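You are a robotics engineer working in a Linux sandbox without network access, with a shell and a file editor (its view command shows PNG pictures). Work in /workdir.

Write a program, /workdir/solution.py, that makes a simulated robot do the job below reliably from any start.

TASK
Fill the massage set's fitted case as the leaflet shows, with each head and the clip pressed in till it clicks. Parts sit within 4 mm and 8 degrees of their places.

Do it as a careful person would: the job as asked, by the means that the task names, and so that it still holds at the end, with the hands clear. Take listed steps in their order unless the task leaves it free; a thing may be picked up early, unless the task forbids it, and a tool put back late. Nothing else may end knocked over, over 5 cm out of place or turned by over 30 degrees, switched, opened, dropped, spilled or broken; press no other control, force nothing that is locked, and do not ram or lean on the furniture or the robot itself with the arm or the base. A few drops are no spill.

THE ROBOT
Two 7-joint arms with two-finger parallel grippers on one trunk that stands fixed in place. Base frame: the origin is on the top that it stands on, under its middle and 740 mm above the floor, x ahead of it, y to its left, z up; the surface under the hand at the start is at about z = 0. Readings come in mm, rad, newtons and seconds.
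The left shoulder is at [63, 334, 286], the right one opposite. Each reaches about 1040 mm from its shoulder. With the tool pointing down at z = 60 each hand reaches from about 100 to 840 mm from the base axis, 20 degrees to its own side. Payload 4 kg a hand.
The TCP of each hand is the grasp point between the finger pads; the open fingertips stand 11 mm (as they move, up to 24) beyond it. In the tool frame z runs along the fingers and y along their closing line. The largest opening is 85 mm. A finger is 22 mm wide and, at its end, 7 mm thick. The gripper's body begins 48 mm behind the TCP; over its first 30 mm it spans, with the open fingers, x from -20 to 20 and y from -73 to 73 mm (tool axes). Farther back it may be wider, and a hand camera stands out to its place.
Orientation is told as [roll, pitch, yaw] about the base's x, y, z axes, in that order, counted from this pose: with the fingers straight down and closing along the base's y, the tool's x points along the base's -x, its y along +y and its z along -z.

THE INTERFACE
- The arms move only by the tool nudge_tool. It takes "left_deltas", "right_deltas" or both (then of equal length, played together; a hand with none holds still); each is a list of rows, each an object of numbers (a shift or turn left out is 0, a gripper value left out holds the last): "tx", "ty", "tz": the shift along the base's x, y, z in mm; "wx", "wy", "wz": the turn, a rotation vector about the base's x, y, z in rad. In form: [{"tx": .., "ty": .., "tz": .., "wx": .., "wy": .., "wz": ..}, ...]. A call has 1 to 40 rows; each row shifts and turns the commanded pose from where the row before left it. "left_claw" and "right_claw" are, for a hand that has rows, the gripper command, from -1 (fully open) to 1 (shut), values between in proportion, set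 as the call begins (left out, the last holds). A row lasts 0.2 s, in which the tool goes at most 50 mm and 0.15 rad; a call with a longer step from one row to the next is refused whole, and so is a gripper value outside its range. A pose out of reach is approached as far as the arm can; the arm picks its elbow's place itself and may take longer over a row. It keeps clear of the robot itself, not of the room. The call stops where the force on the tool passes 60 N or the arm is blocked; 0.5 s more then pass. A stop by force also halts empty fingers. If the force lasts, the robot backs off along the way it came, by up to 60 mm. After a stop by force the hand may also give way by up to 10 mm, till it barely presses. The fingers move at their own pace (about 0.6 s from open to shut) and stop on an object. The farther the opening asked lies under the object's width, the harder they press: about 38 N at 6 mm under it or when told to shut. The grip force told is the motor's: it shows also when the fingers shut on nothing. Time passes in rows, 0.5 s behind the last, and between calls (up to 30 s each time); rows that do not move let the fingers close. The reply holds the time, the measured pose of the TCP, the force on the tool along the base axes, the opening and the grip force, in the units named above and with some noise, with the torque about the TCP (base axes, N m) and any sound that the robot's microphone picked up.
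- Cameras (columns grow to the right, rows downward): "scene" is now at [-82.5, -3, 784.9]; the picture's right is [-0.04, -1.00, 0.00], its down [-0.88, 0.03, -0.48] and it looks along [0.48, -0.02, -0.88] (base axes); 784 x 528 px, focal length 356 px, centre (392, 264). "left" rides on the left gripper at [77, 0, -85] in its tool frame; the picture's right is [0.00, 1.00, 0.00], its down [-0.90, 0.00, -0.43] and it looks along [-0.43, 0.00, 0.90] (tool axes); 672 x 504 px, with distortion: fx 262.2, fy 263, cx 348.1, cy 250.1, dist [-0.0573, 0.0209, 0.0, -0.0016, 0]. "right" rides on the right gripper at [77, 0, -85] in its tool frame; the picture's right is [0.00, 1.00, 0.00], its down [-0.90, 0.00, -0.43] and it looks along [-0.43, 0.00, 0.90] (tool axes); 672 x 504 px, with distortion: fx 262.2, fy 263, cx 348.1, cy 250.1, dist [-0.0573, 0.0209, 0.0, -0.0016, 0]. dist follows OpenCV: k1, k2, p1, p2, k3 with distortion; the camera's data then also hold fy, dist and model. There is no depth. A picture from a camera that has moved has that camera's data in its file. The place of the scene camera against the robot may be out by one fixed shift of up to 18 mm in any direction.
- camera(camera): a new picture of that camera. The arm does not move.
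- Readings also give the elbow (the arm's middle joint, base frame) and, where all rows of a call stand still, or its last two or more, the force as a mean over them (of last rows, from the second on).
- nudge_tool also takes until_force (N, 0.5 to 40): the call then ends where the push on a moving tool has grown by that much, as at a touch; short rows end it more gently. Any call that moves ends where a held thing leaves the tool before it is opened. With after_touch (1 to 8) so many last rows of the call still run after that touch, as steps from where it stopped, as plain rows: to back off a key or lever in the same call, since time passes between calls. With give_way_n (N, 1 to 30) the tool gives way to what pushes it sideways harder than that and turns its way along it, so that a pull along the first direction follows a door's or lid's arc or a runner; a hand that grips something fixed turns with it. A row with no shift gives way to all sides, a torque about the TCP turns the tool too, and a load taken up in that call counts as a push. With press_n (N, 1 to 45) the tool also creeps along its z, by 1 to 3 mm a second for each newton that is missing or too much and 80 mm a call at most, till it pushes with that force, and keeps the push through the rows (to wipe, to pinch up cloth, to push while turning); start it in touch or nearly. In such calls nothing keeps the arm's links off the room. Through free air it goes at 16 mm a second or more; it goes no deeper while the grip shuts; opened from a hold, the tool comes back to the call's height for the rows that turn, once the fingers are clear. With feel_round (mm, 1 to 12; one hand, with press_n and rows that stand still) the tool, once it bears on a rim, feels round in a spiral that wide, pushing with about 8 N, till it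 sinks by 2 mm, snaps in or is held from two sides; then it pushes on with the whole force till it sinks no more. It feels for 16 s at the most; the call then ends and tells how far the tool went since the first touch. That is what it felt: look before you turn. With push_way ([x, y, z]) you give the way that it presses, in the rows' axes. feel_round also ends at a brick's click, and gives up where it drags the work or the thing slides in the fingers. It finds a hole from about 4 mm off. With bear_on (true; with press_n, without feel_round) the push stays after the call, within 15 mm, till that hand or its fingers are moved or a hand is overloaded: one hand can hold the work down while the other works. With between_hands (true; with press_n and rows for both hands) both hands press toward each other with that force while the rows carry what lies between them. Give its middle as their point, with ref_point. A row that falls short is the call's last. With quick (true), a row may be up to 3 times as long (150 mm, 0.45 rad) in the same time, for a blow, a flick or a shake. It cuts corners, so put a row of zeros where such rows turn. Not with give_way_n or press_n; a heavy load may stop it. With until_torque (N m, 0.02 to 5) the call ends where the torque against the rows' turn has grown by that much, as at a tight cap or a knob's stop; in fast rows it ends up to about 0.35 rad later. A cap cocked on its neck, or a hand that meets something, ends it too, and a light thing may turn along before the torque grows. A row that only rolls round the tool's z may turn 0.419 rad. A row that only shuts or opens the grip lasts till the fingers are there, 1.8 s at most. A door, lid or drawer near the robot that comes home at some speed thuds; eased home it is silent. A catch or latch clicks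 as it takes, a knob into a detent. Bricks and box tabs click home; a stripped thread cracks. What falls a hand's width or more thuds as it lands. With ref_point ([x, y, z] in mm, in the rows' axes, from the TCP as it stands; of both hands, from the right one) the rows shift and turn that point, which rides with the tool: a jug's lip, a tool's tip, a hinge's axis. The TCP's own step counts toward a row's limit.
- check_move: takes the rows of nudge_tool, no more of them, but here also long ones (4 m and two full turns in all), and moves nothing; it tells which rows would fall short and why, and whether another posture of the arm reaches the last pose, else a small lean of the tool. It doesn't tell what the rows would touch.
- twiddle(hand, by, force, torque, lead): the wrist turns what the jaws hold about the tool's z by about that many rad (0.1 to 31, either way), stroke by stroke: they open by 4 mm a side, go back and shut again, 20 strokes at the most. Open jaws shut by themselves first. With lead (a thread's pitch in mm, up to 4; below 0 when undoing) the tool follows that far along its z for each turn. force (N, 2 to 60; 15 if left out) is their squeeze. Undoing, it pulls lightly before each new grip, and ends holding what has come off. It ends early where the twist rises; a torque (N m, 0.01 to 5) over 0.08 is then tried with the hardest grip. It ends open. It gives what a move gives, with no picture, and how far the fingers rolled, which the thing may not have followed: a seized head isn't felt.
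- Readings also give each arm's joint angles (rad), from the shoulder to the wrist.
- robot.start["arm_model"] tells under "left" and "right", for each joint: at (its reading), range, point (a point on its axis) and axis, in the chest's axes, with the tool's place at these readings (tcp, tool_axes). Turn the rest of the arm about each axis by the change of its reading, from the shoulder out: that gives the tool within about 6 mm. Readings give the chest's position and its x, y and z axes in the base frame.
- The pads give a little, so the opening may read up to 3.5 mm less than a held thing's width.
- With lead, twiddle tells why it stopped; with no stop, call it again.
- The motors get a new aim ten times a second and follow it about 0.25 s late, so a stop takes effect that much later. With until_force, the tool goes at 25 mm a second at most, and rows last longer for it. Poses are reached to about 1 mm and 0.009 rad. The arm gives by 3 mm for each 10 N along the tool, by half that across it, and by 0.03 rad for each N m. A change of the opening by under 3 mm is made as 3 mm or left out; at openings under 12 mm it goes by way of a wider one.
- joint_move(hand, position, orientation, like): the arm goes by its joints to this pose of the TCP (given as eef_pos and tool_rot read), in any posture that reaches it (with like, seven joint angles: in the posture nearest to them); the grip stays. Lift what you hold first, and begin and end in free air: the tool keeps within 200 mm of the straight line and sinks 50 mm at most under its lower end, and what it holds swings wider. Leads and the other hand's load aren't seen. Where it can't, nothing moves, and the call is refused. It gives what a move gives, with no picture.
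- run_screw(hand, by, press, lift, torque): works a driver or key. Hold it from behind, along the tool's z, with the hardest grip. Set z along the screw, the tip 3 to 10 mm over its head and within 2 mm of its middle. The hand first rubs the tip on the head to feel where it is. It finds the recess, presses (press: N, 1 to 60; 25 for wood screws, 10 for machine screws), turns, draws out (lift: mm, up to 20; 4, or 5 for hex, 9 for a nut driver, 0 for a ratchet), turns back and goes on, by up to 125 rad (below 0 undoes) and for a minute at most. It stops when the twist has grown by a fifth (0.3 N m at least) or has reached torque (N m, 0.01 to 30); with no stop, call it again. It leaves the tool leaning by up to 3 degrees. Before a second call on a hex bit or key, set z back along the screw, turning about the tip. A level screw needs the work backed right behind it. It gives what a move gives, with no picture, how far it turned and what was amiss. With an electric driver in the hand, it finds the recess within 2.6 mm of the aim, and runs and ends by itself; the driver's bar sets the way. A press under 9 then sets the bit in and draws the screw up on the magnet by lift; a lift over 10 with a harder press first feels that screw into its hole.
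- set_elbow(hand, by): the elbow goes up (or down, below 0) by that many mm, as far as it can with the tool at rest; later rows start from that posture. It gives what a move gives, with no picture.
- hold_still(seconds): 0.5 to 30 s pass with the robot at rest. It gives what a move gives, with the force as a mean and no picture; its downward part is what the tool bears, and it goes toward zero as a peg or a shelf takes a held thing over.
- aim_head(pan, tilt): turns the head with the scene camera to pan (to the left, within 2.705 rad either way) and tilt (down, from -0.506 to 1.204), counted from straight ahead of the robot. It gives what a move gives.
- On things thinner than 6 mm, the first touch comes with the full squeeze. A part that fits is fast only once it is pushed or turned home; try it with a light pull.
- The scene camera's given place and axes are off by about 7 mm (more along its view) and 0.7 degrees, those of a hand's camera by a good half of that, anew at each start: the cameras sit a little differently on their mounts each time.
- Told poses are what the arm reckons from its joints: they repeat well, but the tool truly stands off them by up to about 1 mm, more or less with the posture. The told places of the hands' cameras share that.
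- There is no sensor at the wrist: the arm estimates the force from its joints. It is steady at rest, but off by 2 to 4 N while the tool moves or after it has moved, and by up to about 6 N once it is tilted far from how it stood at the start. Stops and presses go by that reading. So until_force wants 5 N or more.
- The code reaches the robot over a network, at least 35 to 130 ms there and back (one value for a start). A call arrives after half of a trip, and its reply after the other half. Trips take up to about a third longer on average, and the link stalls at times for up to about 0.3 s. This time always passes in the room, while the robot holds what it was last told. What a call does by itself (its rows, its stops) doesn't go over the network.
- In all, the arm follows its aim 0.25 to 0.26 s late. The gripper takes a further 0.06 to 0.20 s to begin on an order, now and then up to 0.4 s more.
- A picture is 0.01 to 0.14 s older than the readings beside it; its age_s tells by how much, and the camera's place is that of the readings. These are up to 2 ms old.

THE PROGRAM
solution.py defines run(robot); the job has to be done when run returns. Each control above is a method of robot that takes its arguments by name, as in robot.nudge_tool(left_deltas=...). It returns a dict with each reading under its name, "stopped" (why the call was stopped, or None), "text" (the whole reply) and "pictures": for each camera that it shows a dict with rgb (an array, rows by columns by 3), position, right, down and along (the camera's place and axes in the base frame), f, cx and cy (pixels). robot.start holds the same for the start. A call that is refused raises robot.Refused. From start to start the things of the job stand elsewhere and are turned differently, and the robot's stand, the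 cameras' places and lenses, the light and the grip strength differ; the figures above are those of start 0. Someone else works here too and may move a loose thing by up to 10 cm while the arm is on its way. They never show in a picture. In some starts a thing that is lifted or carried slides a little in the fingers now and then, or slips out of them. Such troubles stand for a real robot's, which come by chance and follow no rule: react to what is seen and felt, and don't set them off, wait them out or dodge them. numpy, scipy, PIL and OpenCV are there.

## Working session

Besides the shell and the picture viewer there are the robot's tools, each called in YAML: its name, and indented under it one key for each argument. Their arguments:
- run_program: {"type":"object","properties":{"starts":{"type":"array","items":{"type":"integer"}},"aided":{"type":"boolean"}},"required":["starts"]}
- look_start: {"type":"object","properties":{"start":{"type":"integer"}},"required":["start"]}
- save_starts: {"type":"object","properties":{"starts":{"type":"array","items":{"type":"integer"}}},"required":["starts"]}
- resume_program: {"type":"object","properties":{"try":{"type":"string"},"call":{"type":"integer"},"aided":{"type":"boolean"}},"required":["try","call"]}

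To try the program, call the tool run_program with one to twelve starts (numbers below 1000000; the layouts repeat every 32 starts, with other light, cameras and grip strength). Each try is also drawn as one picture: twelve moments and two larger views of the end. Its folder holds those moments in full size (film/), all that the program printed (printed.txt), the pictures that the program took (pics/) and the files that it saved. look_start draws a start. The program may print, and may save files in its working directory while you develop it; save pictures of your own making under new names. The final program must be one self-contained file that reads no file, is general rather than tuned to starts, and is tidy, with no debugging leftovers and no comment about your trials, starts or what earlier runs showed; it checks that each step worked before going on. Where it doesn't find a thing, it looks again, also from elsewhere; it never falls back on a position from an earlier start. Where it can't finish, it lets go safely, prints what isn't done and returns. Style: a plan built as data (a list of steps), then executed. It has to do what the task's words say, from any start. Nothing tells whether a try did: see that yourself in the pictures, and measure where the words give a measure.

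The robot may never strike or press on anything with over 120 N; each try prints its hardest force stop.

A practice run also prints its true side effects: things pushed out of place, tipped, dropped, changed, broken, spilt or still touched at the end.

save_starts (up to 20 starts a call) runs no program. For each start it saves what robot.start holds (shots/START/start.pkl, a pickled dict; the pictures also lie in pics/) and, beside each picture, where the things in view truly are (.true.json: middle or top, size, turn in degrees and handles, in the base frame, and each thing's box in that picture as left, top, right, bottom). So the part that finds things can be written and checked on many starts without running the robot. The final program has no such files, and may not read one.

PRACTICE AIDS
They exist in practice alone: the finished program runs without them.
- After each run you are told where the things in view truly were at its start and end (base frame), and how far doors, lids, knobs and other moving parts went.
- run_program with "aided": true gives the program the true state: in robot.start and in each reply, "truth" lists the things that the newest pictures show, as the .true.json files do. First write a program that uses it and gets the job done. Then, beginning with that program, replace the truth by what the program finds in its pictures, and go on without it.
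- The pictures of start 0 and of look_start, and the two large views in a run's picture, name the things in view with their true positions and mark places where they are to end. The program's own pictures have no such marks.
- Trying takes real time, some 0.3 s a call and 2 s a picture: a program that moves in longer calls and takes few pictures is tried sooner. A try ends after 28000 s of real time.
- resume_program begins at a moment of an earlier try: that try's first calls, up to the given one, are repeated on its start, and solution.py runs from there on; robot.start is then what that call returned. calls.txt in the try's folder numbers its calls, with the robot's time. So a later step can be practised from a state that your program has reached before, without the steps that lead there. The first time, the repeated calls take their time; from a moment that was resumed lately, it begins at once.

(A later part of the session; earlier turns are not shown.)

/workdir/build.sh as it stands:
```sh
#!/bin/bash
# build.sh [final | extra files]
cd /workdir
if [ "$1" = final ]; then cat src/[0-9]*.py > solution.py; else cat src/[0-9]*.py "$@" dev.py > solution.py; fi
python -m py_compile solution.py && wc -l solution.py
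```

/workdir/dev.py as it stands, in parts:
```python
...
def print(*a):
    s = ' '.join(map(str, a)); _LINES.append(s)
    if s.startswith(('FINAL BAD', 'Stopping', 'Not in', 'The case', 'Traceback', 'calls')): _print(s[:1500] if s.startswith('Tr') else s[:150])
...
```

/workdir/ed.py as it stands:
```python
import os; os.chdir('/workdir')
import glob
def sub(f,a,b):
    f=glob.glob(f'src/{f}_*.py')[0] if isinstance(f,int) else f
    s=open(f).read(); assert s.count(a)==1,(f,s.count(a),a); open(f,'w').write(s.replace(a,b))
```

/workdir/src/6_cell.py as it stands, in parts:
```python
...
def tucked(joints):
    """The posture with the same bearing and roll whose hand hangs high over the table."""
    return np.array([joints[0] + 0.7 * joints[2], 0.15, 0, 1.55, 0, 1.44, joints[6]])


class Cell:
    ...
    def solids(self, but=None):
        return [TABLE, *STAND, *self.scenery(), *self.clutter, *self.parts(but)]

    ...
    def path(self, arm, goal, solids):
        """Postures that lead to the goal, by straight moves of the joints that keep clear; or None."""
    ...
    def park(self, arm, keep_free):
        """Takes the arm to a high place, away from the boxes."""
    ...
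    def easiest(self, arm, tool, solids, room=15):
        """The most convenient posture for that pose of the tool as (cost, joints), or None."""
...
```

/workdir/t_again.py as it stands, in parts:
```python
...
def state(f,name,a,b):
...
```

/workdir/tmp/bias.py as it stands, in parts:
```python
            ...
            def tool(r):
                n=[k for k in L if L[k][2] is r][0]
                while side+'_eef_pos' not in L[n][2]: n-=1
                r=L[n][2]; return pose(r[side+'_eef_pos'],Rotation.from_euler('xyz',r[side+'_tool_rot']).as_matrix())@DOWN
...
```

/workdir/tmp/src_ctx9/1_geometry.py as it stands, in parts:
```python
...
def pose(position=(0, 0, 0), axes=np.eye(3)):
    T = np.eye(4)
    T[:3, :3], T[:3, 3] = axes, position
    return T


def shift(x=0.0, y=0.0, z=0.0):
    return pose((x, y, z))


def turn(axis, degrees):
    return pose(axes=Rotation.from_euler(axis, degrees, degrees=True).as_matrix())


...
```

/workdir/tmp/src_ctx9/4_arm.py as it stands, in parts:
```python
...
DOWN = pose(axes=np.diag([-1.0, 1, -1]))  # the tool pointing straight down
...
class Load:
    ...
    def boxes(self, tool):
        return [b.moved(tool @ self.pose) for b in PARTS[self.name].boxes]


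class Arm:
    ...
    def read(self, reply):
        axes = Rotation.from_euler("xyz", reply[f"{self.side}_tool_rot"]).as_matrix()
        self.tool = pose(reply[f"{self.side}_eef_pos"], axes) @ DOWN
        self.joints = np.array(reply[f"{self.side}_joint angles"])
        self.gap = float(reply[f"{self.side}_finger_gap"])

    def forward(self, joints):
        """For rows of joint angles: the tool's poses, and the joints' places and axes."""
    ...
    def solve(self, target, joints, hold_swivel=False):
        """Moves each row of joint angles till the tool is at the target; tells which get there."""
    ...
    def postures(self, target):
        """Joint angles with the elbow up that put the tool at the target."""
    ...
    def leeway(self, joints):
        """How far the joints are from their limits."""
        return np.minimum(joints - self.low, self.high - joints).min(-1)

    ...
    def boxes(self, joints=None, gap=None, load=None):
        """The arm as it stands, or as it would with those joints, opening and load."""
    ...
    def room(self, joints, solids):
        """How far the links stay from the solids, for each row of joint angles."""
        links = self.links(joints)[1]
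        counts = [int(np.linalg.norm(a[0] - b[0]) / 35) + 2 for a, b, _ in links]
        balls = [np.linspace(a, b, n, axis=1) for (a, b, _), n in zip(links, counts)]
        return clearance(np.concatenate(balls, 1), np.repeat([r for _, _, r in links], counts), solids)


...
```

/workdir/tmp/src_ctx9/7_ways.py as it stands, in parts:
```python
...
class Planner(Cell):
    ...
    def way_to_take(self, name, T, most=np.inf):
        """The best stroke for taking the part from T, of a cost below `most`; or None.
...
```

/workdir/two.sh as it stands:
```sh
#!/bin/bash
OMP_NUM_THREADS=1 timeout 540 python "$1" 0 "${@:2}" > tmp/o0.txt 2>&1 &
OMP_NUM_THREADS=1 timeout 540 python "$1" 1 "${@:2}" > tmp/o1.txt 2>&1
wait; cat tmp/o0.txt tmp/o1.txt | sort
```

```bash
cd /workdir; cat src/7_ways.py
```

```text
# ---------------------------------------------------------------------------- ways to take and to put

UP = np.array([0.0, 0, 1])
DETOUR = 12  # the cost of laying a part down on its way
LAST_DROP = 6  # how far a held part may have to fall where the fingertips come down first
MISSES_PER_HOLD = 3  # after so many the part is laid down and taken anew
PITCHES = np.linspace(-45, 45, 13)  # how a hand may lean about its fingers' closing line
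RAKE = 55  # how far a fingertip goes to push a part out of a corner


@dataclass
class Stroke:
    """A straight move of an arm from a free pose to one where it takes or leaves a load."""
    arm: Arm
    load: Load
    start: np.ndarray
    end: np.ndarray
    postures: np.ndarray  # at the start and at the end
    opening: float
    cost: float


def lowest(tool, gap):
    return carry(tool, hand_skin(round(gap)))[:, 2].min()


def hold(grip, T, way, flip=1, pitch=0, roll=0):
    """The tool's pose for a grip on a part at T, with the fingers pointing about that way."""
    across = flip * T[:3, :3] @ grip.across
    way = unit(way - (way @ across) * across)
    frame = pose(carry(T, grip.at), np.column_stack([np.cross(across, way), across, way]))
    return frame @ turn("x", roll) @ turn("y", pitch) @ shift(z=grip.depth - tip_reach(grip.width))


def holds(name, T, level):
    """The ways to hold a part that lies at T, as (awkwardness, tool, load), the plainest first."""
    part, found = PARTS[name], []
    on_end = abs(T[2, 2]) > 0.9
    grips = part.side_grips if T[2, 2] < 0.9 and part.side_grips else part.top_grips
    for P, grip in product(part.alike(T) if on_end else [T], grips):
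        if abs(P[2, :3] @ grip.across) > 0.45:
            continue
        flips = (1,) if on_end and part.turns != 1 else (1, -1)
        for flip, pitch, roll in product(flips, PITCHES, range(-30, 31, 15) if grip.rolls else [0]):
            tool = hold(grip, P, -UP, flip, pitch, roll)
            back = max(level + 2 - min(lowest(tool, grip.width), lowest(tool, grip.width + 14)), 0) / -tool[2, 2]
            if back < grip.depth - 1.5:
                tool = tool @ shift(z=-back)
                awkwardness = grip.cost + abs(pitch) / 10 + abs(roll) / 6
                found.append((awkwardness, tool, Load(name, inverse(tool) @ P, grip.width)))
    return sorted(found, key=lambda option: option[0])


def second_holds(load):
    """The holds from above that the other hand can take on a held part, as (cost, its tool, its load).

    The other tool's pose is given in the frame of the first one.
    """
    part, found = PARTS[load.name], []
    giver = hand_boxes(round(load.width + 10))
    for P, grip in product(part.alike(load.pose), part.top_grips):
        tool = hold(grip, P, -P[:3, 2])
        room = hand_room([tool @ shift(z=-back) for back in (0, 20, 40)], grip.width + 14, giver).min()
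        if room > 2 and 50 < angle_between(tool[:3, 2], UP) < 150:
            crossed = grip.cost + 2 * abs(tool[1, 1])
            found.append((max(8 - room, 0) / 2 + crossed, tool, Load(load.name, inverse(tool) @ P, grip.width)))
    return sorted(found, key=lambda option: option[0])


class Planner(Cell):
    """Works out how a part gets from where it lies into its place."""

    def stroke(self, arm, end, load, backs, solids, spares=(20, 13, 8)):
        """A clear stroke to the pose `end`, from the first of the offsets `backs` that allows one."""
        spares = [spare for spare in spares if load.width + spare <= OPEN]
        for back, spare in product(backs, spares):
            tools = [pose(share * back) @ end for share in (0, 0.12, 0.25, 0.5, 0.75, 1)]
            room = hand_room(tools, load.width + spare, solids).min()
            if room < (5 if spare > spares[-1] else 2):
                continue
            found = self.easiest(arm, end, solids + [TABLE], 8)
            if found is None:
                return None
            joints, there = arm.solve(tools[-1], found[1][None])
            if there[0] and arm.leeway(joints[0]) > 0.06 and arm.room(joints, solids)[0] > 8:
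                cost = found[0] + max(12 - room, 0) / 4 + (spares[0] - spare) / 10
                cost += 4 * max(0.3 - arm.leeway(joints[0]), 0) + (back is not backs[0])
                return Stroke(arm, load, tools[-1], end, np.array([joints[0], found[1]]), load.width + spare, cost)
        return None

    def beside(self, name, level):
        """The solids that a hand has to keep clear of over a surface at that level."""
        return [*STAND, *self.walls, *self.leaflets, *self.clutter, *self.parts(but=name),
                *([] if level else [CASE_BOX.moved(self.case)])]

    def way_down(self, arm, load, T, level):
        """The stroke that takes or leaves the load at pose T, on a surface at that level; or None."""
        end = T @ inverse(load.pose)
        short = max(level + 1 - lowest(end, load.width), 0)
        if short > (LAST_DROP if load is arm.load else 0) or end[2, 2] > -0.55:
            return None
        end, up = shift(z=short) @ end, unit(UP - end[2, 1] * end[:3, 1])
        return self.stroke(arm, end, load, [100 * up, -100 * end[:3, 2], 60 * up], self.beside(load.name, level))

    def way_in(self, arm, load):
        """The stroke that puts the load in its place; or None."""
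        if len(load.misses) >= MISSES_PER_HOLD:
            return None
        strokes = []
        for T in PARTS[load.name].alike(self.place_of(load.name)):
            end = T @ inverse(load.pose)
            if (lowest(end, load.width) > FOAM_TOP - (LAST_DROP if load is arm.load else 2.5) and end[2, 2] < -0.8
                    and not any(within(end, missed, 12, 10) for missed in load.misses)):
                strokes.append(self.stroke(arm, end, load, [95 * UP], self.beside(load.name, FOAM_TOP), (12, 8)))
        return self.cheapest(strokes)

    def onward(self, arm, load):
        """The cost of getting a held part into its place without laying it down; inf if it can't be done."""
        stroke = self.way_in(arm, load)
        if stroke:
            return stroke.cost
        for cost, _, second in second_holds(load)[:1]:
            stroke = self.way_in(self.other(arm), second)
            if stroke:
                return cost + stroke.cost
        return np.inf

    def way_to_take(self, name, T, most=np.inf):
        """The best stroke for taking the part from T, of a cost below `most`; or None.

        One that needs the part laid down again on the way counts as costly.
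        """
        level = RIM * self.over_case(carry(T, PARTS[name].middle))
        own = [b.moved(T) for b in PARTS[name].boxes]
        best = None
        for awkwardness, tool, load in holds(name, T, level):
            if awkwardness >= most:
                break
            if hand_room([tool], min(load.width + 20, OPEN), own)[0] < 1:
                continue
            for arm in self.arms.values():
                stroke = self.way_down(arm, load, tool @ load.pose, level)
                if stroke and awkwardness + stroke.cost < most and not self.has_failed(stroke):
                    stroke.cost += awkwardness + min(self.onward(arm, load), DETOUR)
                    if stroke.cost < most:
                        best, most = stroke, stroke.cost
        return best

    def way_to_touch(self, name, spot):
        """The stroke that sets shut fingers on that spot of a part that is in its place; or None."""
        T, solids = self.place_of(name), self.beside(name, FOAM_TOP)
        ends = [hold(Grip(spot, (0, 1, 0), 0, 0), T, -UP, flip) for flip in (1, -1)]
        strokes = [self.stroke(arm, end, Load(name, inverse(end) @ T, 0), [50 * UP], solids, (0,))
                   for arm, end in product(self.arms.values(), ends)]
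        return self.cheapest(strokes)

    def cheapest(self, strokes):
        strokes = [stroke for stroke in strokes if stroke and not self.has_failed(stroke)]
        return min(strokes, key=lambda stroke: stroke.cost, default=None)

    def has_failed(self, stroke):
        return any(other.arm is stroke.arm and within(other.end, stroke.end, 12, 10) for other in self.failed)

    def way_across(self, giver, load):
        """The strokes of both arms for passing the load to the other hand in the air; or None."""
        taker, solids = self.other(giver), self.solids(but=load.name)
        best, most = None, np.inf
        for cost, tool, second in second_holds(load)[:4]:
            if not self.way_in(taker, second):
                continue
            middle = carry(load.pose, PARTS[load.name].middle)
            down, over = unit(UP + tool[:3, 2]), unit(UP - tool[:3, 2]) * taker.sign
            meeting = pose(middle, np.column_stack([np.cross(over, -down), over, -down]))
            for x, y, z, yaw in product((370, 310, 430), (0, 90, -90), (160, 220), (0, 25, -25)):
                detour = cost + abs(x - 370) / 100 + abs(y) / 150 + (z - 160) / 50 + abs(yaw) / 40
                end = shift(x, y, z) @ turn("z", yaw) @ inverse(meeting)
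                if detour + 0.5 >= most or hand_room([end], load.width + 22, solids, load)[0] < 25:
                    continue
                giving = self.stroke(giver, end, load, [-55 * end[:3, 2]], solids, (22,))
                taking = giving and self.stroke(taker, end @ tool, second, [-60 * (end @ tool)[:3, 2]], solids, (14,))
                if (taking and detour + giving.cost + taking.cost < most and not self.has_failed(taking)
                        and taker.room(taking.postures, giver.boxes(giving.postures[1], load.width)).min() > 15):
                    best, most = (giving, taking), detour + giving.cost + taking.cost
        return best

    def ways_to_set_down(self, arm, load, rests):
        """Strokes that lay the load on a free spot in one of those ways, the handiest first, with its poses."""
        part, solids = PARTS[load.name], self.beside(load.name, 0)
        spots = np.array(list(product(range(120, 620, 25), range(-560, 600, 25), [20])), float)
        room = clearance(spots[:, None], part.size - 10, solids)
        costs = np.hypot(spots[:, 0] - 300, spots[:, 1]) / 150 + (40 - room) / 8 + 100 * (room < 15)
        for _ in range(25):
            spot = spots[costs.argmin()]
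            if costs.min() > 100:
                break
            costs[np.linalg.norm(spots - spot, axis=1) < 60] = np.inf
            options = []
            for rest, yaw in product(rests, range(0, 360, 30)):
                T = part.resting(spot, yaw, rest)
                stroke = self.way_down(arm, load, T, 0)
                if stroke and clearance(carry(T, part.skin), 0, solids) > 15 and not self.has_failed(stroke):
                    options.append((stroke, T))
            yield from sorted(options, key=lambda option: option[0].cost)[:5]

    def way_to_set_down(self, arm, load):
        """The stroke that lays the load down so that it gets on directly from there, or else as it hangs."""
        part = PARTS[load.name]
        for stroke, T in self.ways_to_set_down(arm, load, part.rests):
            if self.way_to_take(load.name, T, most=DETOUR):
                return stroke
        hanging = [pose(axes=(turn("y", pitch) @ DOWN @ load.pose)[:3, :3]) for pitch in PITCHES]
        for rest in sorted(hanging, key=lambda rest: carry(part.resting((0, 0), 0, rest), part.middle)[2]):
            for stroke, _ in self.ways_to_set_down(arm, load, [rest]):
                return stroke
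        return None

    def way_to_make_room(self, name):
        """The stroke that takes away a loose part from close beside this one; or None."""
        skin = carry(self.poses[name], PARTS[name].skin)
        gaps = {other: clearance(skin, 0, [b.moved(T) for b in PARTS[other].boxes])
                for other, T in self.poses.items() if other != name and not self.is_in_place(other)}
        for other in sorted(gaps, key=gaps.get):
            if gaps[other] < 35 and (stroke := self.way_to_take(other, self.poses[other])):
                return stroke
        return None

    def way_to_rake(self, name):
        """The stroke that sets shut fingers down behind a cornered part, and the shift that frees it; or None."""
        part, T = PARTS[name], self.poses[name]
        middle, shares = carry(T, part.middle), np.linspace(0, 1, 5)
        level = RIM * self.over_case(middle)
        solids, own = self.beside(name, level), [b.moved(T) for b in part.boxes]
        sweeps = [RAKE * turn("z", bearing)[:3, 0] for bearing in range(0, 360, 20)]
        rooms = [clearance(carry(T, part.skin) + shares[:, None, None] * sweep, 0, solids) for sweep in sweeps]
        for sweep, room in sorted(zip(sweeps, rooms), key=lambda option: -option[1].sum()):
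            if (room.min() < min(room[0] - 1, 3) or self.over_case(middle + sweep) != bool(level)
                    or not self.way_to_take(name, pose(sweep) @ T)):
                continue
            strokes = []
            for yaw, pitch in product(range(0, 360, 30), (0, -20, 20, 40)):
                tool = pose(middle) @ turn("z", yaw) @ DOWN @ turn("y", pitch) @ shift(z=-tip_reach(0))
                tool = shift(z=level + 4 - lowest(tool, 0)) @ tool
                tools = [pose(-back * unit(sweep)) @ tool for back in range(0, 120, 5)]
                gaps = hand_room(tools, 0, own)
                end = tools[np.argmax((gaps > 3) & (np.minimum.accumulate(gaps) < -3))]
                if gaps.min() < -3 and hand_room([pose(s * sweep) @ end for s in shares], 0, solids).min() > 3:
                    strokes += [self.stroke(arm, end, Load(name, inverse(end) @ T, 0), [80 * UP], solids + own, (0,))
                                for arm in self.arms.values()]
            if stroke := self.cheapest(strokes):
                return stroke, sweep
        return None

    def way_straight_down(self, arm):
        """The stroke that lowers the load onto whatever lies under it."""
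        end = shift(z=-carry(arm.tool @ arm.load.pose, PARTS[arm.load.name].cloud)[:, 2].min()) @ arm.tool
        return Stroke(arm, arm.load, arm.tool, end, np.array([arm.joints] * 2), min(arm.load.width + 15, OPEN), 0)
```

```bash
cd /workdir; sed -n '/===== clip/,/===== ball/p' runs/037_start118/dbg.txt | cut -c1-220; cat > tmp/st1.py <<'E'
import sys; sys.path.insert(0,'/workdir')
from t_again import *
j,V,t=state('037_start118','bottle',10**6,int(sys.argv[1])); arm=j.arms['right']; print(arm.joints,arm.leeway(arm.joints),arm.tool,arm.gap, j.arms['left'].joints)
print('room',j.room(arm,arm.joints[None],j.solids()),arm.room(arm.joints[None],j.solids()))
for k,b in enumerate(j.solids()):
    r=j.room(arm,arm.joints[None],[b])[0]
    if r<34: print(k,r,b.frame[:3,3],b.half,b.radius)
print('other',j.room(arm,arm.joints[None],j.arms['left'].boxes()))
E
python tmp/st1.py 161; cat src/4_arm.py
```

```text
[72 174s] ===== clip
[72 174s] stroke left clip at [544. 418.  27.] lean 0 w 8 cost 3.0
[76 182s]  refit (0.96 n217 0.4/0.3) [ 0.5  0.1 -0.1]
[79 187s]  refit (0.78 n152 1.2/0.2) [ 0.3  1.2 -0.1]
[82 192s] handover [393.  20. 164.] [-55.  37.  17.  69.  69.  69.]
[88 211s]  load 2 (0.73 n238 0.0/0.0) (0.94 n312 0.7/0.1) [ 0.2  0.7 -0.1  0.   0.1  0. ] err [ 0.6 -0.   0. ] tilt 45/45 gap 8.1
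[97 221s]  load 2 (0.90 n356 0.0/0.0) (0.96 n382 0.5/0.6) [-0.7 -0.  -0.3  0.3  0.5 -0.1] err [-0.  -0.3 -0.1] tilt 45/45 gap 20.1
[97 221s] stroke right clip at [321.   6.  83.] lean 1 w 20 cost 2.9
[97 221s] park left
   TEXT 99 joint_move ['stopped (right hand): the held thing left the tool; the commanded pose is now the measured one']
clip: the right arm did not get through: stopped (right hand): the held thing left the tool; the commanded pose is now the measured one
clip: the clip slipped out of the fingers
[99 228s] FIND AGAIN clip
[103 230s] park right
[118 272s]  found [ 0.8  0.1 -1.6] {'name': 'holding clip', 'centre': [346.0, 113.0, 55.0], 'size': [82.0, 20.0, 54.0], 'yaw': -69.0, 'tilt': 180, 'foot_top_z': [28.0, 82.0]}
[118 272s] stroke right clip at [326. 145.  79.] lean 30 w 8 cost 5.8
[119 285s] park left
[122 292s]  refit (0.85 n211 1.6/1.0) [ 2.4 -0.3 -1.6]
[125 297s]  refit (0.83 n247 2.5/0.8) [ 4.9 -0.1 -1.5]
[128 302s] handover [407. -26. 162.] [  27.  -37.   64.  110. -110.  -30.]
   REFUSED 130 joint_move it found no way there; nothing moved
   REFUSED 131 joint_move it found no way there; nothing moved
[138 321s]  load 2 (0.38 n180 0.0/0.0) (0.94 n446 1.9/1.3) [ 0.3  0.1 -2.1 -0.1  1.2  0.3] err [-0.3 -0.4 -0.4] tilt 74/75 gap 8.1
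[147 331s]  load 2 (0.70 n300 0.0/0.0) (0.92 n391 0.8/1.6) [-0.2  0.9  0.1  1.6  0.1  0.2] err [-0.4  0.5 -0.5] tilt 75/75 gap 20.1
[147 331s] stroke left clip at [320.   6.  83.] lean 2 w 20 cost 3.0
[150 338s]  load 1 (0.80 n133 0.0/0.0) (1.00 n163 0.6/0.7) [ 1.  -0.1  0.5  0.  -0.7 -0.2] err [-0.1  0.4 -1. ] tilt 1/0 gap 20.1
[156 347s]  feel {'force': 10, 'step': 3} miss [ 0.12  0.02 13.44] F [-0.4 -1.8  1.6] gap 20.1 True bottom 12.7
   TEXT 157 nudge_tool ['heard: snap']
[157 349s]  feel {'force': 24, 'step': 2} miss [ 3.84 -4.66 27.3 ] F [ 0.8 -1.1 -0.6] gap 20.1 True bottom 11.6
[161 354s]  SEAT clip
[161 354s] ===== ball
[-0.13  0.83  0.02  2.18  1.74 -1.34 -0.13] 0.3487300000000002 [[  0.     1.    -0.   406.7 ]
 [  0.26   0.     0.97 -78.8 ]
 [  0.97  -0.    -0.26 176.4 ]
 [  0.     0.     0.     1.  ]] 29.7 [ 0.94  0.38  0.03  1.82  0.02  0.92 -2.26]
room [35.] [40.]
other [35.]
# ---------------------------------------------------------------------------- the arms

DOWN = pose(axes=np.diag([-1.0, 1, -1]))  # the tool pointing straight down
OPEN = 85
STAND = [box((-28, 28), (-28, 28), (0, 20), 20), box((-100, 70), (-25, 25), (85, 105)),
         capsule((0, 0, 0), (0, 0, 85), 20), capsule((0, 0, 105), (-40, 0, 430), 20)]
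STAND += [b for y in (-332, 332) for b in (capsule((60, y, 0), (60, y, 286), 48),
                                           capsule((60, y, 285), (60, y, 287), 68))]


def tip_reach(gap):
    """How far the fingertips stand beyond the TCP at that opening."""
    return min(24.0, np.sqrt(57.15 ** 2 - (gap / 2 - 4.9) ** 2) - 32.04)


@lru_cache(None)
def hand_boxes(gap):
    """The hand in the tool's frame: the four boxes of the fingers' ends come first."""
    tip, half = tip_reach(gap), gap / 2
    layers = [(11, half, half + 7, tip - 37.5, tip), (9, half + 7, half + 13, tip - 40, tip - 7),
              (18, half + 1, half + 34, tip - 58, tip - 36), (18, 20, 72, -92, tip - 50)]
    return [box((-x, x), (s * a, s * b), (low, high)) for x, a, b, low, high in layers for s in (-1, 1)] + [
        box((-20, 20), (-42, 42), (-112, -48)), box((66, 102), (-15, 15), (-116, -76)),
        box((37, 75), (-15, 15), (-125, -100)), box((35, 88), (-46, 46), (-168, -122)),
        box((-57, -35), (-20, 20), (-122, -83))]


@lru_cache(None)
def hand_skin(gap):
    return np.vstack([b.skin(11 if k < 4 else 22) for k, b in enumerate(hand_boxes(gap))])


@dataclass
class Load:
    """A held part and its pose in the tool's frame."""
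    name: str
    pose: np.ndarray
    width: float
    misses: tuple = ()  # the tool's poses at which it did not go in

    def boxes(self, tool):
        return [b.moved(tool @ self.pose) for b in PARTS[self.name].boxes]


class Arm:
    """One arm's kinematics, and its state as last read."""

    def __init__(self, side, start):
        model, chest = start["arm_model"][side], np.array(start["chest position"])
        self.side, self.sign = side, 1 if side == "left" else -1
        self.zero = np.array(model["at"])
        self.low, self.high = np.array(model["range"]).T
        self.points, self.axes = np.array(model["point"]) + chest, unit(np.array(model["axis"]))
        self.crosses = np.array([np.cross(np.eye(3), axis) for axis in self.axes])
        self.home = pose(np.array(model["tcp"]) + chest, squared_up(np.array(model["tool_axes"]).T))
        self.load = None
        self.read(start)
        self.aim = self.tool  # the commanded pose
        self.mount = inverse(self.tool) @ camera_pose(start["pictures"][side])

    def read(self, reply):
        axes = Rotation.from_euler("xyz", reply[f"{self.side}_tool_rot"]).as_matrix()
        self.tool = pose(reply[f"{self.side}_eef_pos"], axes) @ DOWN
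        self.joints = np.array(reply[f"{self.side}_joint angles"])
        self.gap = float(reply[f"{self.side}_finger_gap"])

    def forward(self, joints):
        """For rows of joint angles: the tool's poses, and the joints' places and axes."""
        T = np.tile(np.eye(4), (len(joints), 1, 1))
        R, offset = T[:, :3, :3].copy(), T[:, :3, 3].copy()
        points, axes = np.zeros((2, len(joints), 7, 3))
        for k, cross in enumerate(self.crosses):
            points[:, k], axes[:, k] = R @ self.points[k] + offset, R @ self.axes[k]
            angle = (joints[:, k] - self.zero[k])[:, None, None]
            R = R @ (np.eye(3) + np.sin(angle) * cross + (1 - np.cos(angle)) * (cross @ cross))
            offset = points[:, k] - R @ self.points[k]
        T[:, :3, :3], T[:, :3, 3] = R, offset
        return T @ self.home, points, axes

    def solve(self, target, joints, hold_swivel=False):
        """Moves each row of joint angles till the tool is at the target; tells which get there."""
        for _ in range(25):
            tools, points, axes = self.forward(joints)
            turns = Rotation.from_matrix(target[:3, :3] @ tools[:, :3, :3].transpose(0, 2, 1)).as_rotvec()
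            miss = np.c_[(target[:3, 3] - tools[:, :3, 3]) / 400, turns]
            if np.abs(miss).max() < 5e-4:
                break
            J = np.concatenate([np.cross(axes, tools[:, None, :3, 3] - points) / 400, axes], 2)
            J[:, 2] *= not hold_swivel
            step = (J @ np.linalg.solve(J.transpose(0, 2, 1) @ J + 1e-4 * np.eye(6), miss[..., None]))[..., 0]
            joints = joints + step / np.maximum(np.abs(step).max(1, keepdims=True) / 0.6, 1)
        return joints, np.abs(miss).max(1) < 2e-3

    def postures(self, target):
        """Joint angles with the elbow up that put the tool at the target."""
        wrist = carry(target, (0, 0, -309)) - self.points[1]
        swivels = np.array([0, -0.4, 0.4, -0.8, 0.8, -1.25, 1.25])
        bearing = -np.arctan2(wrist[1], wrist[0])
        seeds = np.array([(bearing - 0.7 * s, 0.4, s, 1.6, 0, 1.1, 0) for s in swivels])
        left = target[:3, :3].T @ self.forward(seeds)[0][:, :3, :3]
        seeds[:, 6] -= np.arctan2(left[:, 1, 0] - left[:, 0, 1], left[:, 0, 0] + left[:, 1, 1])
        joints, there = self.solve(target, seeds, hold_swivel=True)
        joints = (joints + np.pi) % (2 * np.pi) - np.pi
        return joints[there & (self.leeway(joints) > 0.06) & (joints[:, 1] > -0.9)]

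    def leeway(self, joints):
        """How far the joints are from their limits."""
        return np.minimum(joints - self.low, self.high - joints).min(-1)

    def links(self, joints):
        """The tool's poses, and the links as (ends, other ends, radius)."""
        tools, points, axes = self.forward(joints)
        shoulder, elbow, wrist = points[:, 1], points[:, 3], points[:, 5]
        return tools, [(0.6 * shoulder + 0.4 * elbow, elbow, 48), (elbow, wrist, 44),
                       (elbow - 20 * axes[:, 3], elbow + 20 * axes[:, 3], 48),
                       (wrist - 10 * axes[:, 5], wrist + 10 * axes[:, 5], 42),
                       (wrist, (tools @ (0, 0, -135, 1))[:, :3], 38)]

    def boxes(self, joints=None, gap=None, load=None):
        """The arm as it stands, or as it would with those joints, opening and load."""
        if joints is None:
            joints, gap, load = self.joints, self.gap, self.load
        tools, links = self.links(joints[None])
        tool = self.tool if joints is self.joints else tools[0]
        return ([capsule(a[0], b[0], radius) for a, b, radius in links]
                + [capsule(self.points[1], links[0][0][0], 48)]
                + [b.moved(tool) for b in hand_boxes(round(gap))] + (load.boxes(tool) if load else []))

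    def room(self, joints, solids):
        """How far the links stay from the solids, for each row of joint angles."""
        links = self.links(joints)[1]
        counts = [int(np.linalg.norm(a[0] - b[0]) / 35) + 2 for a, b, _ in links]
        balls = [np.linspace(a, b, n, axis=1) for (a, b, _), n in zip(links, counts)]
        return clearance(np.concatenate(balls, 1), np.repeat([r for _, _, r in links], counts), solids)


def hand_room(tools, gap, solids, load=None):
    """How far the hand and its load stay from the solids, for each of the tool's poses."""
    skin = hand_skin(round(gap))
    if load:
        skin = np.vstack([skin, carry(load.pose, PARTS[load.name].skin)])
    tools = np.asarray(tools)
    return clearance(skin @ tools[:, :3, :3].transpose(0, 2, 1) + tools[:, None, :3, 3], 0, solids)
```

```bash
cd /workdir; cat > tmp/st2.py <<'E'
import sys; sys.path.insert(0,'/workdir')
from t_again import *
j,V,t=state('037_start118','bottle',10**6,161); side=['left','right'][int(sys.argv[1])]; arm=j.arms[side]; rng=np.random.default_rng(1); S=j.solids()
stuck=j.arms['right'].joints.copy(); cases=[stuck] if side=='right' else []
while len(cases)<120:
    T=pose((rng.uniform(300,450),rng.uniform(-110,110),rng.uniform(140,240)))@turn('z',rng.uniform(-30,30))@turn('x',-arm.sign*rng.uniform(20,80))@turn('z',rng.uniform(0,360))@DOWN
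    P=arm.postures(T); P=P[j.room(arm,P,S)>15] if len(P) else P
    flipped=[q for q in P if q[5]<0]
    if len(P): cases.append(flipped[0] if flipped else P[rng.integers(len(P))])
goals=[]
while len(goals)<120:
    T=pose((rng.uniform(150,650),arm.sign*rng.uniform(-100,500),170))@turn('z',rng.uniform(0,360))@turn('y',rng.uniform(-30,30))@DOWN
    e=j.easiest(arm,T,S)
    if e and j.room(arm,e[1][None],S)[0]>10: goals.append(e[1])
bad=[];n=[];t0=time.time()
for k,(q,g) in enumerate(zip(cases,goals)):
    for a,b in ((q,g),(g,q)):
        arm.joints=a; p=j.path(arm,b,S)
        if p is None: bad.append((k,a is q,q.round(2)))
        else: n.append(len(p))
print(side,'flipped',sum(q[5]<0 for q in cases),'bad',len(bad),'legs',np.bincount(n),'time',round(time.time()-t0))
for b in bad[:6]: print(side,'  ',b)
E
./two.sh tmp/st2.py
```

```text
left    (112, False, array([-0.35,  1.27, -0.8 ,  2.47,  0.63, -1.02, -0.61]))
left    (112, True, array([-0.35,  1.27, -0.8 ,  2.47,  0.63, -1.02, -0.61]))
left flipped 8 bad 2 legs [  0 180  58] time 18
right    (15, False, array([-0.46,  1.08, -1.25,  2.2 ,  2.99, -0.19,  2.72]))
right    (15, True, array([-0.46,  1.08, -1.25,  2.2 ,  2.99, -0.19,  2.72]))
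right    (37, False, array([-0.51,  0.71, -0.4 ,  2.35,  2.02, -1.15, -2.74]))
right    (37, True, array([-0.51,  0.71, -0.4 ,  2.35,  2.02, -1.15, -2.74]))
right    (95, False, array([ 0.39,  0.72,  0.  ,  2.26,  0.96, -1.06, -0.43]))
right    (95, True, array([ 0.39,  0.72,  0.  ,  2.26,  0.96, -1.06, -0.43]))
right flipped 21 bad 8 legs [  0 142  82   8] time 20
```

```bash
cd /workdir; cat > tmp/st3.py <<'E'
import sys; sys.path.insert(0,'/workdir')
from t_again import *
j,V,t=state('037_start118','bottle',10**6,int(sys.argv[1])); arm=j.arms['right']; S=j.solids(); j.follow=lambda a,p:print('follow',p)
print(arm.joints,j.arms['left'].joints)
for g in (tucked(arm.joints),np.array([0.3,.15,0,1.55,0,1.44,0]),j.way_to_take('ball',j.poses['ball']).postures[0]):
    print(g,j.path(arm,g,S),j.path(arm,g,S+j.arms['left'].boxes()))
try: j.park(arm,[])
except Trouble as e: print(e)
E
python tmp/st3.py 172
```

```text
[-0.13  0.83  0.02  2.18  1.74 -1.34 -0.13] [ 0.31  0.15  0.02  1.55  0.    1.44 -2.26]
[-0.11  0.15  0.    1.55  0.    1.44 -0.13] None None
[0.3  0.15 0.   1.55 0.   1.44 0.  ] None None
[-0.02  0.84  0.02  1.18 -0.31  1.13 -1.45] None None
the right arm can't get out of the way
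```

```bash
cd /workdir; cat > tmp/e1.py <<'E'
from ed import sub
sub(6,'''            for way in (shift(z=90), shift(-60, 0, 180), pose(-80 * tool[:3, 2])):
                raised, there = arm.solve(way @ tool, joints[None])
                stops += list(raised[there])
        scatter = np.random.default_rng(len(stops)).uniform(-1, 1, (14, 7)) * (0.8, 0.4, 0.5, 0.4, 0.5, 0.4, 1)
''','''            for way in (shift(z=90), shift(-60, 0, 180), pose(-80 * tool[:3, 2])):
                raised, there = arm.solve(way @ tool, joints[None])
                stops += list(raised[there])
            high = np.r_[tucked(joints)[:4], joints[4:]]  # up there the wrist is free to straighten
            stops += list(np.linspace(high, tucked(joints), int(np.abs(tucked(joints) - high).max() / 0.9) + 1)[:-1])
        scatter = self.chance.uniform(-1, 1, (14, 7)) * (0.8, 0.4, 0.5, 0.4, 0.5, 0.4, 1)
''')
sub(6,'''        self.failed = []  # strokes that went wrong
''','''        self.failed = []  # strokes that went wrong
        self.chance = np.random.default_rng(0)
''')
E
PYTHONPATH=. python tmp/e1.py; python tmp/st3.py 172; ./two.sh tmp/st2.py
```

```text
[-0.13  0.83  0.02  2.18  1.74 -1.34 -0.13] [ 0.31  0.15  0.02  1.55  0.    1.44 -2.26]
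[-0.11  0.15  0.    1.55  0.    1.44 -0.13] None [[-0.11  0.15  0.    1.55  1.74 -1.34 -0.13]
 [ 0.51 -0.07 -0.38  1.38  0.09  1.48  0.49]
 [-0.11  0.15  0.    1.55  0.    1.44 -0.13]]
[0.3  0.15 0.   1.55 0.   1.44 0.  ] None [[-0.12  0.58  0.02  2.17  1.8  -1.39 -0.4 ]
 [ 0.73  0.02 -0.26  1.81  0.08  1.42 -0.55]
 [ 0.3   0.15  0.    1.55  0.    1.44  0.  ]]
[-0.02  0.84  0.02  1.18 -0.31  1.13 -1.45] [[-0.11  0.15  0.    1.55  1.74 -1.34 -0.13]
 [ 0.44 -0.08 -0.42  1.59 -0.31  1.09 -0.24]
 [-0.02  0.84  0.02  1.18 -0.31  1.13 -1.45]] [[-0.14  0.26  0.03  2.26  1.86 -1.46 -0.62]
 [-0.06 -0.1  -0.2   1.61 -0.36  1.05 -0.92]
 [-0.02  0.84  0.02  1.18 -0.31  1.13 -1.45]]
follow [[-0.11  0.15  0.    1.55  1.74 -1.34 -0.13]
 [ 0.42  0.02 -0.25  1.73 -0.02  1.16 -0.95]
 [ 0.    0.15  0.    1.55  0.    1.44 -0.13]]
left    (112, False, array([-0.35,  1.27, -0.8 ,  2.47,  0.63, -1.02, -0.61]))
left    (112, True, array([-0.35,  1.27, -0.8 ,  2.47,  0.63, -1.02, -0.61]))
left    (73, False, array([ 0.28,  0.98, -0.4 ,  2.47,  0.47, -1.42,  2.04]))
left    (73, True, array([ 0.28,  0.98, -0.4 ,  2.47,  0.47, -1.42,  2.04]))
left flipped 8 bad 4 legs [  0 180  56] time 17
right    (112, False, array([-0.88,  1.3 , -1.25,  2.02, -0.25,  0.74, -2.73]))
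right    (15, False, array([-0.46,  1.08, -1.25,  2.2 ,  2.99, -0.19,  2.72]))
right    (15, True, array([-0.46,  1.08, -1.25,  2.2 ,  2.99, -0.19,  2.72]))
right    (28, True, array([-0.45,  1.14, -1.25,  2.24,  0.09, -0.32, -1.97]))
right flipped 21 bad 4 legs [  0 142  81  13] time 19
```

```bash
cd /workdir; cat > tmp/e1.py <<'E'
from ed import sub
sub(6,'''            high = np.r_[tucked(joints)[:4], joints[4:]]  # up there the wrist is free to straighten
            stops += list(np.linspace(high, tucked(joints), int(np.abs(tucked(joints) - high).max() / 0.9) + 1)[:-1])
''','''            folded = tucked(joints) + (0, -0.45, 0, 0.65, 0, 0, 0)  # here the wrist has room to swing round
            swing = int(np.abs(joints - folded)[4:].max() / 1.2)
            stops += list(np.linspace(np.r_[folded[:4], joints[4:]], folded, 2 * swing))
''')
E
PYTHONPATH=. python tmp/e1.py; python tmp/st3.py 172; ./two.sh tmp/st2.py
```

```text
[-0.13  0.83  0.02  2.18  1.74 -1.34 -0.13] [ 0.31  0.15  0.02  1.55  0.    1.44 -2.26]
[-0.11  0.15  0.    1.55  0.    1.44 -0.13] [[-0.11 -0.3   0.    2.2   1.16 -0.41 -0.13]
 [-0.11  0.15  0.    1.55  0.    1.44 -0.13]] [[-0.11 -0.3   0.    2.2   1.16 -0.41 -0.13]
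 [-0.11  0.15  0.    1.55  0.    1.44 -0.13]]
[0.3  0.15 0.   1.55 0.   1.44 0.  ] [[-0.11 -0.3   0.    2.2   1.16 -0.41 -0.13]
 [ 0.3   0.15  0.    1.55  0.    1.44  0.  ]] [[-0.11 -0.3   0.    2.2   1.16 -0.41 -0.13]
 [ 0.3   0.15  0.    1.55  0.    1.44  0.  ]]
[-0.02  0.84  0.02  1.18 -0.31  1.13 -1.45] [[-0.11 -0.3   0.    2.2   1.16 -0.41 -0.13]
 [ 0.24  0.48  0.32  1.29  0.25  1.11 -0.94]
 [-0.02  0.84  0.02  1.18 -0.31  1.13 -1.45]] [[-0.11 -0.3   0.    2.2   1.16 -0.41 -0.13]
 [-0.6   0.4  -0.48  1.45 -0.03  1.21 -1.08]
 [-0.02  0.84  0.02  1.18 -0.31  1.13 -1.45]]
follow [[-0.11 -0.3   0.    2.2   1.16 -0.41 -0.13]
 [ 0.    0.15  0.    1.55  0.    1.44 -0.13]]
left    (112, False, array([-0.35,  1.27, -0.8 ,  2.47,  0.63, -1.02, -0.61]))
left    (112, True, array([-0.35,  1.27, -0.8 ,  2.47,  0.63, -1.02, -0.61]))
left flipped 8 bad 2 legs [  0 180  58] time 17
right    (112, False, array([-0.88,  1.3 , -1.25,  2.02, -0.25,  0.74, -2.73]))
right    (15, False, array([-0.46,  1.08, -1.25,  2.2 ,  2.99, -0.19,  2.72]))
right    (15, True, array([-0.46,  1.08, -1.25,  2.2 ,  2.99, -0.19,  2.72]))
right    (28, True, array([-0.45,  1.14, -1.25,  2.24,  0.09, -0.32, -1.97]))
right flipped 21 bad 4 legs [  0 142  85   9] time 19
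```

```bash
cd /workdir; cat > tmp/e1.py <<'E'
from ed import sub
sub(6,'''4 * np.maximum(0.4 - np.abs(postures[:, 5]), 0))''','''4 * np.clip(0.4 - postures[:, 5], 0, 1))''')
sub(6,'''        stops = [*ends, *map(tucked, ends), tucked(ends.mean(0))]
''','''        stops = [*ends, *map(tucked, ends), tucked(ends.mean(0)), *arm.passed[-4:]]
''')
sub(6,'''        for joints, tool in zip(postures, arm.forward(postures)[0]):
            try:
''','''        for joints, tool in zip(postures, arm.forward(postures)[0]):
            arm.passed.append(arm.joints)
            try:
''')
sub(4,'''        self.load = None
        self.read(start)
''','''        self.load = None
        self.passed = []  # the postures from which it has set out
        self.read(start)
''')
E
PYTHONPATH=. python tmp/e1.py; grep -n "def path" -A48 src/6_cell.py | sed -n 1,22p; cat t_mc.py | head -60; cat fake.py | head -50
```

```text
122:    def path(self, arm, goal, solids):
123-        """Postures that lead to the goal, by straight moves of the joints that keep clear; or None."""
124-        ends = np.array([arm.joints, goal])
125-        least = self.room(arm, ends, solids) - 2
126-        stops = [*ends, *map(tucked, ends), tucked(ends.mean(0)), *arm.passed[-4:]]
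127-        for joints, tool in zip(ends, arm.forward(ends)[0]):
128-            for way in (shift(z=90), shift(-60, 0, 180), pose(-80 * tool[:3, 2])):
129-                raised, there = arm.solve(way @ tool, joints[None])
130-                stops += list(raised[there])
131-            folded = tucked(joints) + (0, -0.45, 0, 0.65, 0, 0, 0)  # here the wrist has room to swing round
132-            swing = int(np.abs(joints - folded)[4:].max() / 1.2)
133-            stops += list(np.linspace(np.r_[folded[:4], joints[4:]], folded, 2 * swing))
134-        scatter = self.chance.uniform(-1, 1, (14, 7)) * (0.8, 0.4, 0.5, 0.4, 0.5, 0.4, 1)
135-        stops = np.vstack([stops, tucked(ends.mean(0)) + scatter])
136-        usable = np.r_[True, True, (arm.leeway(stops[2:]) > 0.1) & (self.room(arm, stops[2:], solids) > 20)]
137-        stops = stops[usable]
138-
139-        def free(a, b):
140-            joints = np.linspace(a, b, int((np.abs(b - a) @ (24, 24, 16, 16, 12, 12, 5))) + 3)
141-            line = arm.forward(joints)[0][:, :3, 3]
142-            way = unit(line[-1] - line[0])
143-            if (np.linalg.norm(np.cross(line - line[0], way), axis=1).max() > 170
from t_plan import *
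rng=np.random.default_rng(int(sys.argv[1])); n_each=int(sys.argv[2]); tot=0; bad=0
for s in map(int,sys.argv[3:]):
    R,c=world(s); base=dict(c.poses); order=[n for _,n in PLAN]
    for _ in range(n_each):
        n=order[rng.integers(12)]
        if n not in base: continue
        c.poses={k:(c.place_of(k) if order.index(k)<order.index(n) else v) for k,v in base.items()}
        p=PARTS[n]; sol=c.beside(n,0)
        for _ in range(1000):
            xy=rng.uniform((60,-450),(680,700)); T=p.resting(xy,rng.uniform(0,360),p.rests[0])
            r=clearance(carry(T,p.skin),0,sol)
            if 8<r<35 and min(np.hypot(*(xy-(0,0))),2000)<760: break
        c.poses[n]=T; t=time.time(); st=c.way_to_take(n,T); tot+=1
        if not st:
            groups={'stand':STAND,'walls':c.walls,'leaf':c.leaflets,'clutter':c.clutter,'case':[CASE_BOX.moved(c.case)],'parts':c.parts(n)}
            near={k:round(float(clearance(carry(T,p.skin),0,g))) for k,g in groups.items()}
            rk=c.way_to_rake(n); bad+=1
            print(s,n,xy.round(),{k:v for k,v in near.items() if v<40},'RAKE' if rk else 'NONE',round(time.time()-t),flush=True)
print(bad,'of',tot)
from lib import *
class Fake:
    """Kinematic stand-in for planning tests: no physics; pictures are blank copies."""
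    class Refused(Exception): pass
    def __init__(s,st):
        s.start=st; s.state={k:v for k,v in st.items() if k!='pictures'}; s.arms={h:Arm(h,st) for h in('left','right')}; s.t=0; s.moves=0
    def put(s,h,q):
        T=s.arms[h].forward(q[None])[0][0]; s.state.update({h+'_joint angles':q,h+'_eef_pos':T[:3,3],h+'_tool_rot':Rotation.from_matrix((T@DOWN)[:3,:3]).as_euler('xyz')}); s.arms[h].read(s.state)
    def joint_move(s,hand,position,orientation,like):
        s.t+=max(3,np.abs(np.array(like)-s.arms[hand].joints).max()/.3); s.moves+=1; s.put(hand,np.array(like)); return dict(s.state)
    def check_move(s,**k): return dict(text='every row is in reach')
    def nudge_tool(s,**k):
        for h,a in s.arms.items():
            if h+'_claw' in k: s.state[h+'_finger_gap']=(1-k[h+'_claw'])*42.5
            if h+'_deltas' in k:
                T=a.tool
                for r in k[h+'_deltas']:
                    d=np.array([r.get(n,0) for n in ROW_KEYS]); T=pose(T[:3,3]+d[:3],Rotation.from_rotvec(d[3:]).as_matrix()@T[:3,:3])
                    s.put(h,np.clip(a.solve(T,a.joints[None])[0][0],a.low,a.high)); s.t+=.2
        s.t+=.7; return dict(s.state)
    def camera(s,camera):
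        p=dict(s.start['pictures'][camera])
        if camera!='scene':
            E=s.arms[camera].tool@s.arms[camera].mount; p.update(position=E[:3,3],right=E[:3,0],down=E[:3,1],along=E[:3,2])
        return dict(pictures={camera:p})
```

```bash
cd /workdir; cat t_plan.py | head -50; ./build.sh
```

```text
from fake import *
def world(s,cls=None):
    R=Fake(start(s)); c=(cls or Planner)(R); V=[c.view(k,p) for k,p in R.start['pictures'].items()]; c.case=c.find_case_anew([v for v in V if v.camera=='scene'])[0]; c.take_bearings(V,0); T=truth(s)
    t=T['fitted case']; c.case=shift(*t['centre'][:2])@turn('z',t['yaw']); t=T['leaflet']; c.leaflets[0]=LEAFLET_BOX.moved(shift(*t['centre'][:2])@turn('z',t['yaw']+90)@shift(-96))
    ly=c.walls[1].frame[1,3]-c.walls[1].half[1]; bx=c.walls[0].frame[0,3]-c.walls[0].half[0]
    c.clutter=[box((bx-400,bx-345),(ly-1245,ly-1100),(0,90)),box((bx-505,bx-445),(ly-1400,ly-1095),(0,32))]
    for n,p in PARTS.items():
        t=tname(T,n)
        if t: c.poses[n]=p.resting(t['centre'],t['yaw']+OFF[n],p.rests[0])
    return R,c
def lean(T): return round(angle_between(T[:3,2],-UP))
if __name__=='__main__':
  for s in map(int,sys.argv[1:]):
    R,c=world(s); out=[]; t0=time.time()
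    for _,n in PLAN:
        if n not in c.poses: out.append(n+' -'); c.poses[n]=c.case@PARTS[n].place; continue
        o=n+' '
        for k in range(2):
            st=c.way_to_take(n,c.poses[n])
            if not st: o+='NOTAKE'+str(c.poses[n][:2,3].round()); break
            o+=f'{st.arm.side[0]}{lean(st.end)}({st.cost:.0f})'; arm,load=st.arm,st.load
            w=c.way_in(arm,load)
            if w: break
            m=c.way_across(arm,load)
            if m: o+='x'; break
            r=c.way_to_set_down(arm,load)
            if not r: o+='NORELAY'; break
            c.poses[n]=r.end@load.pose; o+='>'+str(c.poses[n][:2,3].round())
        c.poses[n]=c.case@PARTS[n].place; out.append(o)
    print(s,round(time.time()-t0),'s',' | '.join(out),flush=True)
2103 solution.py
```

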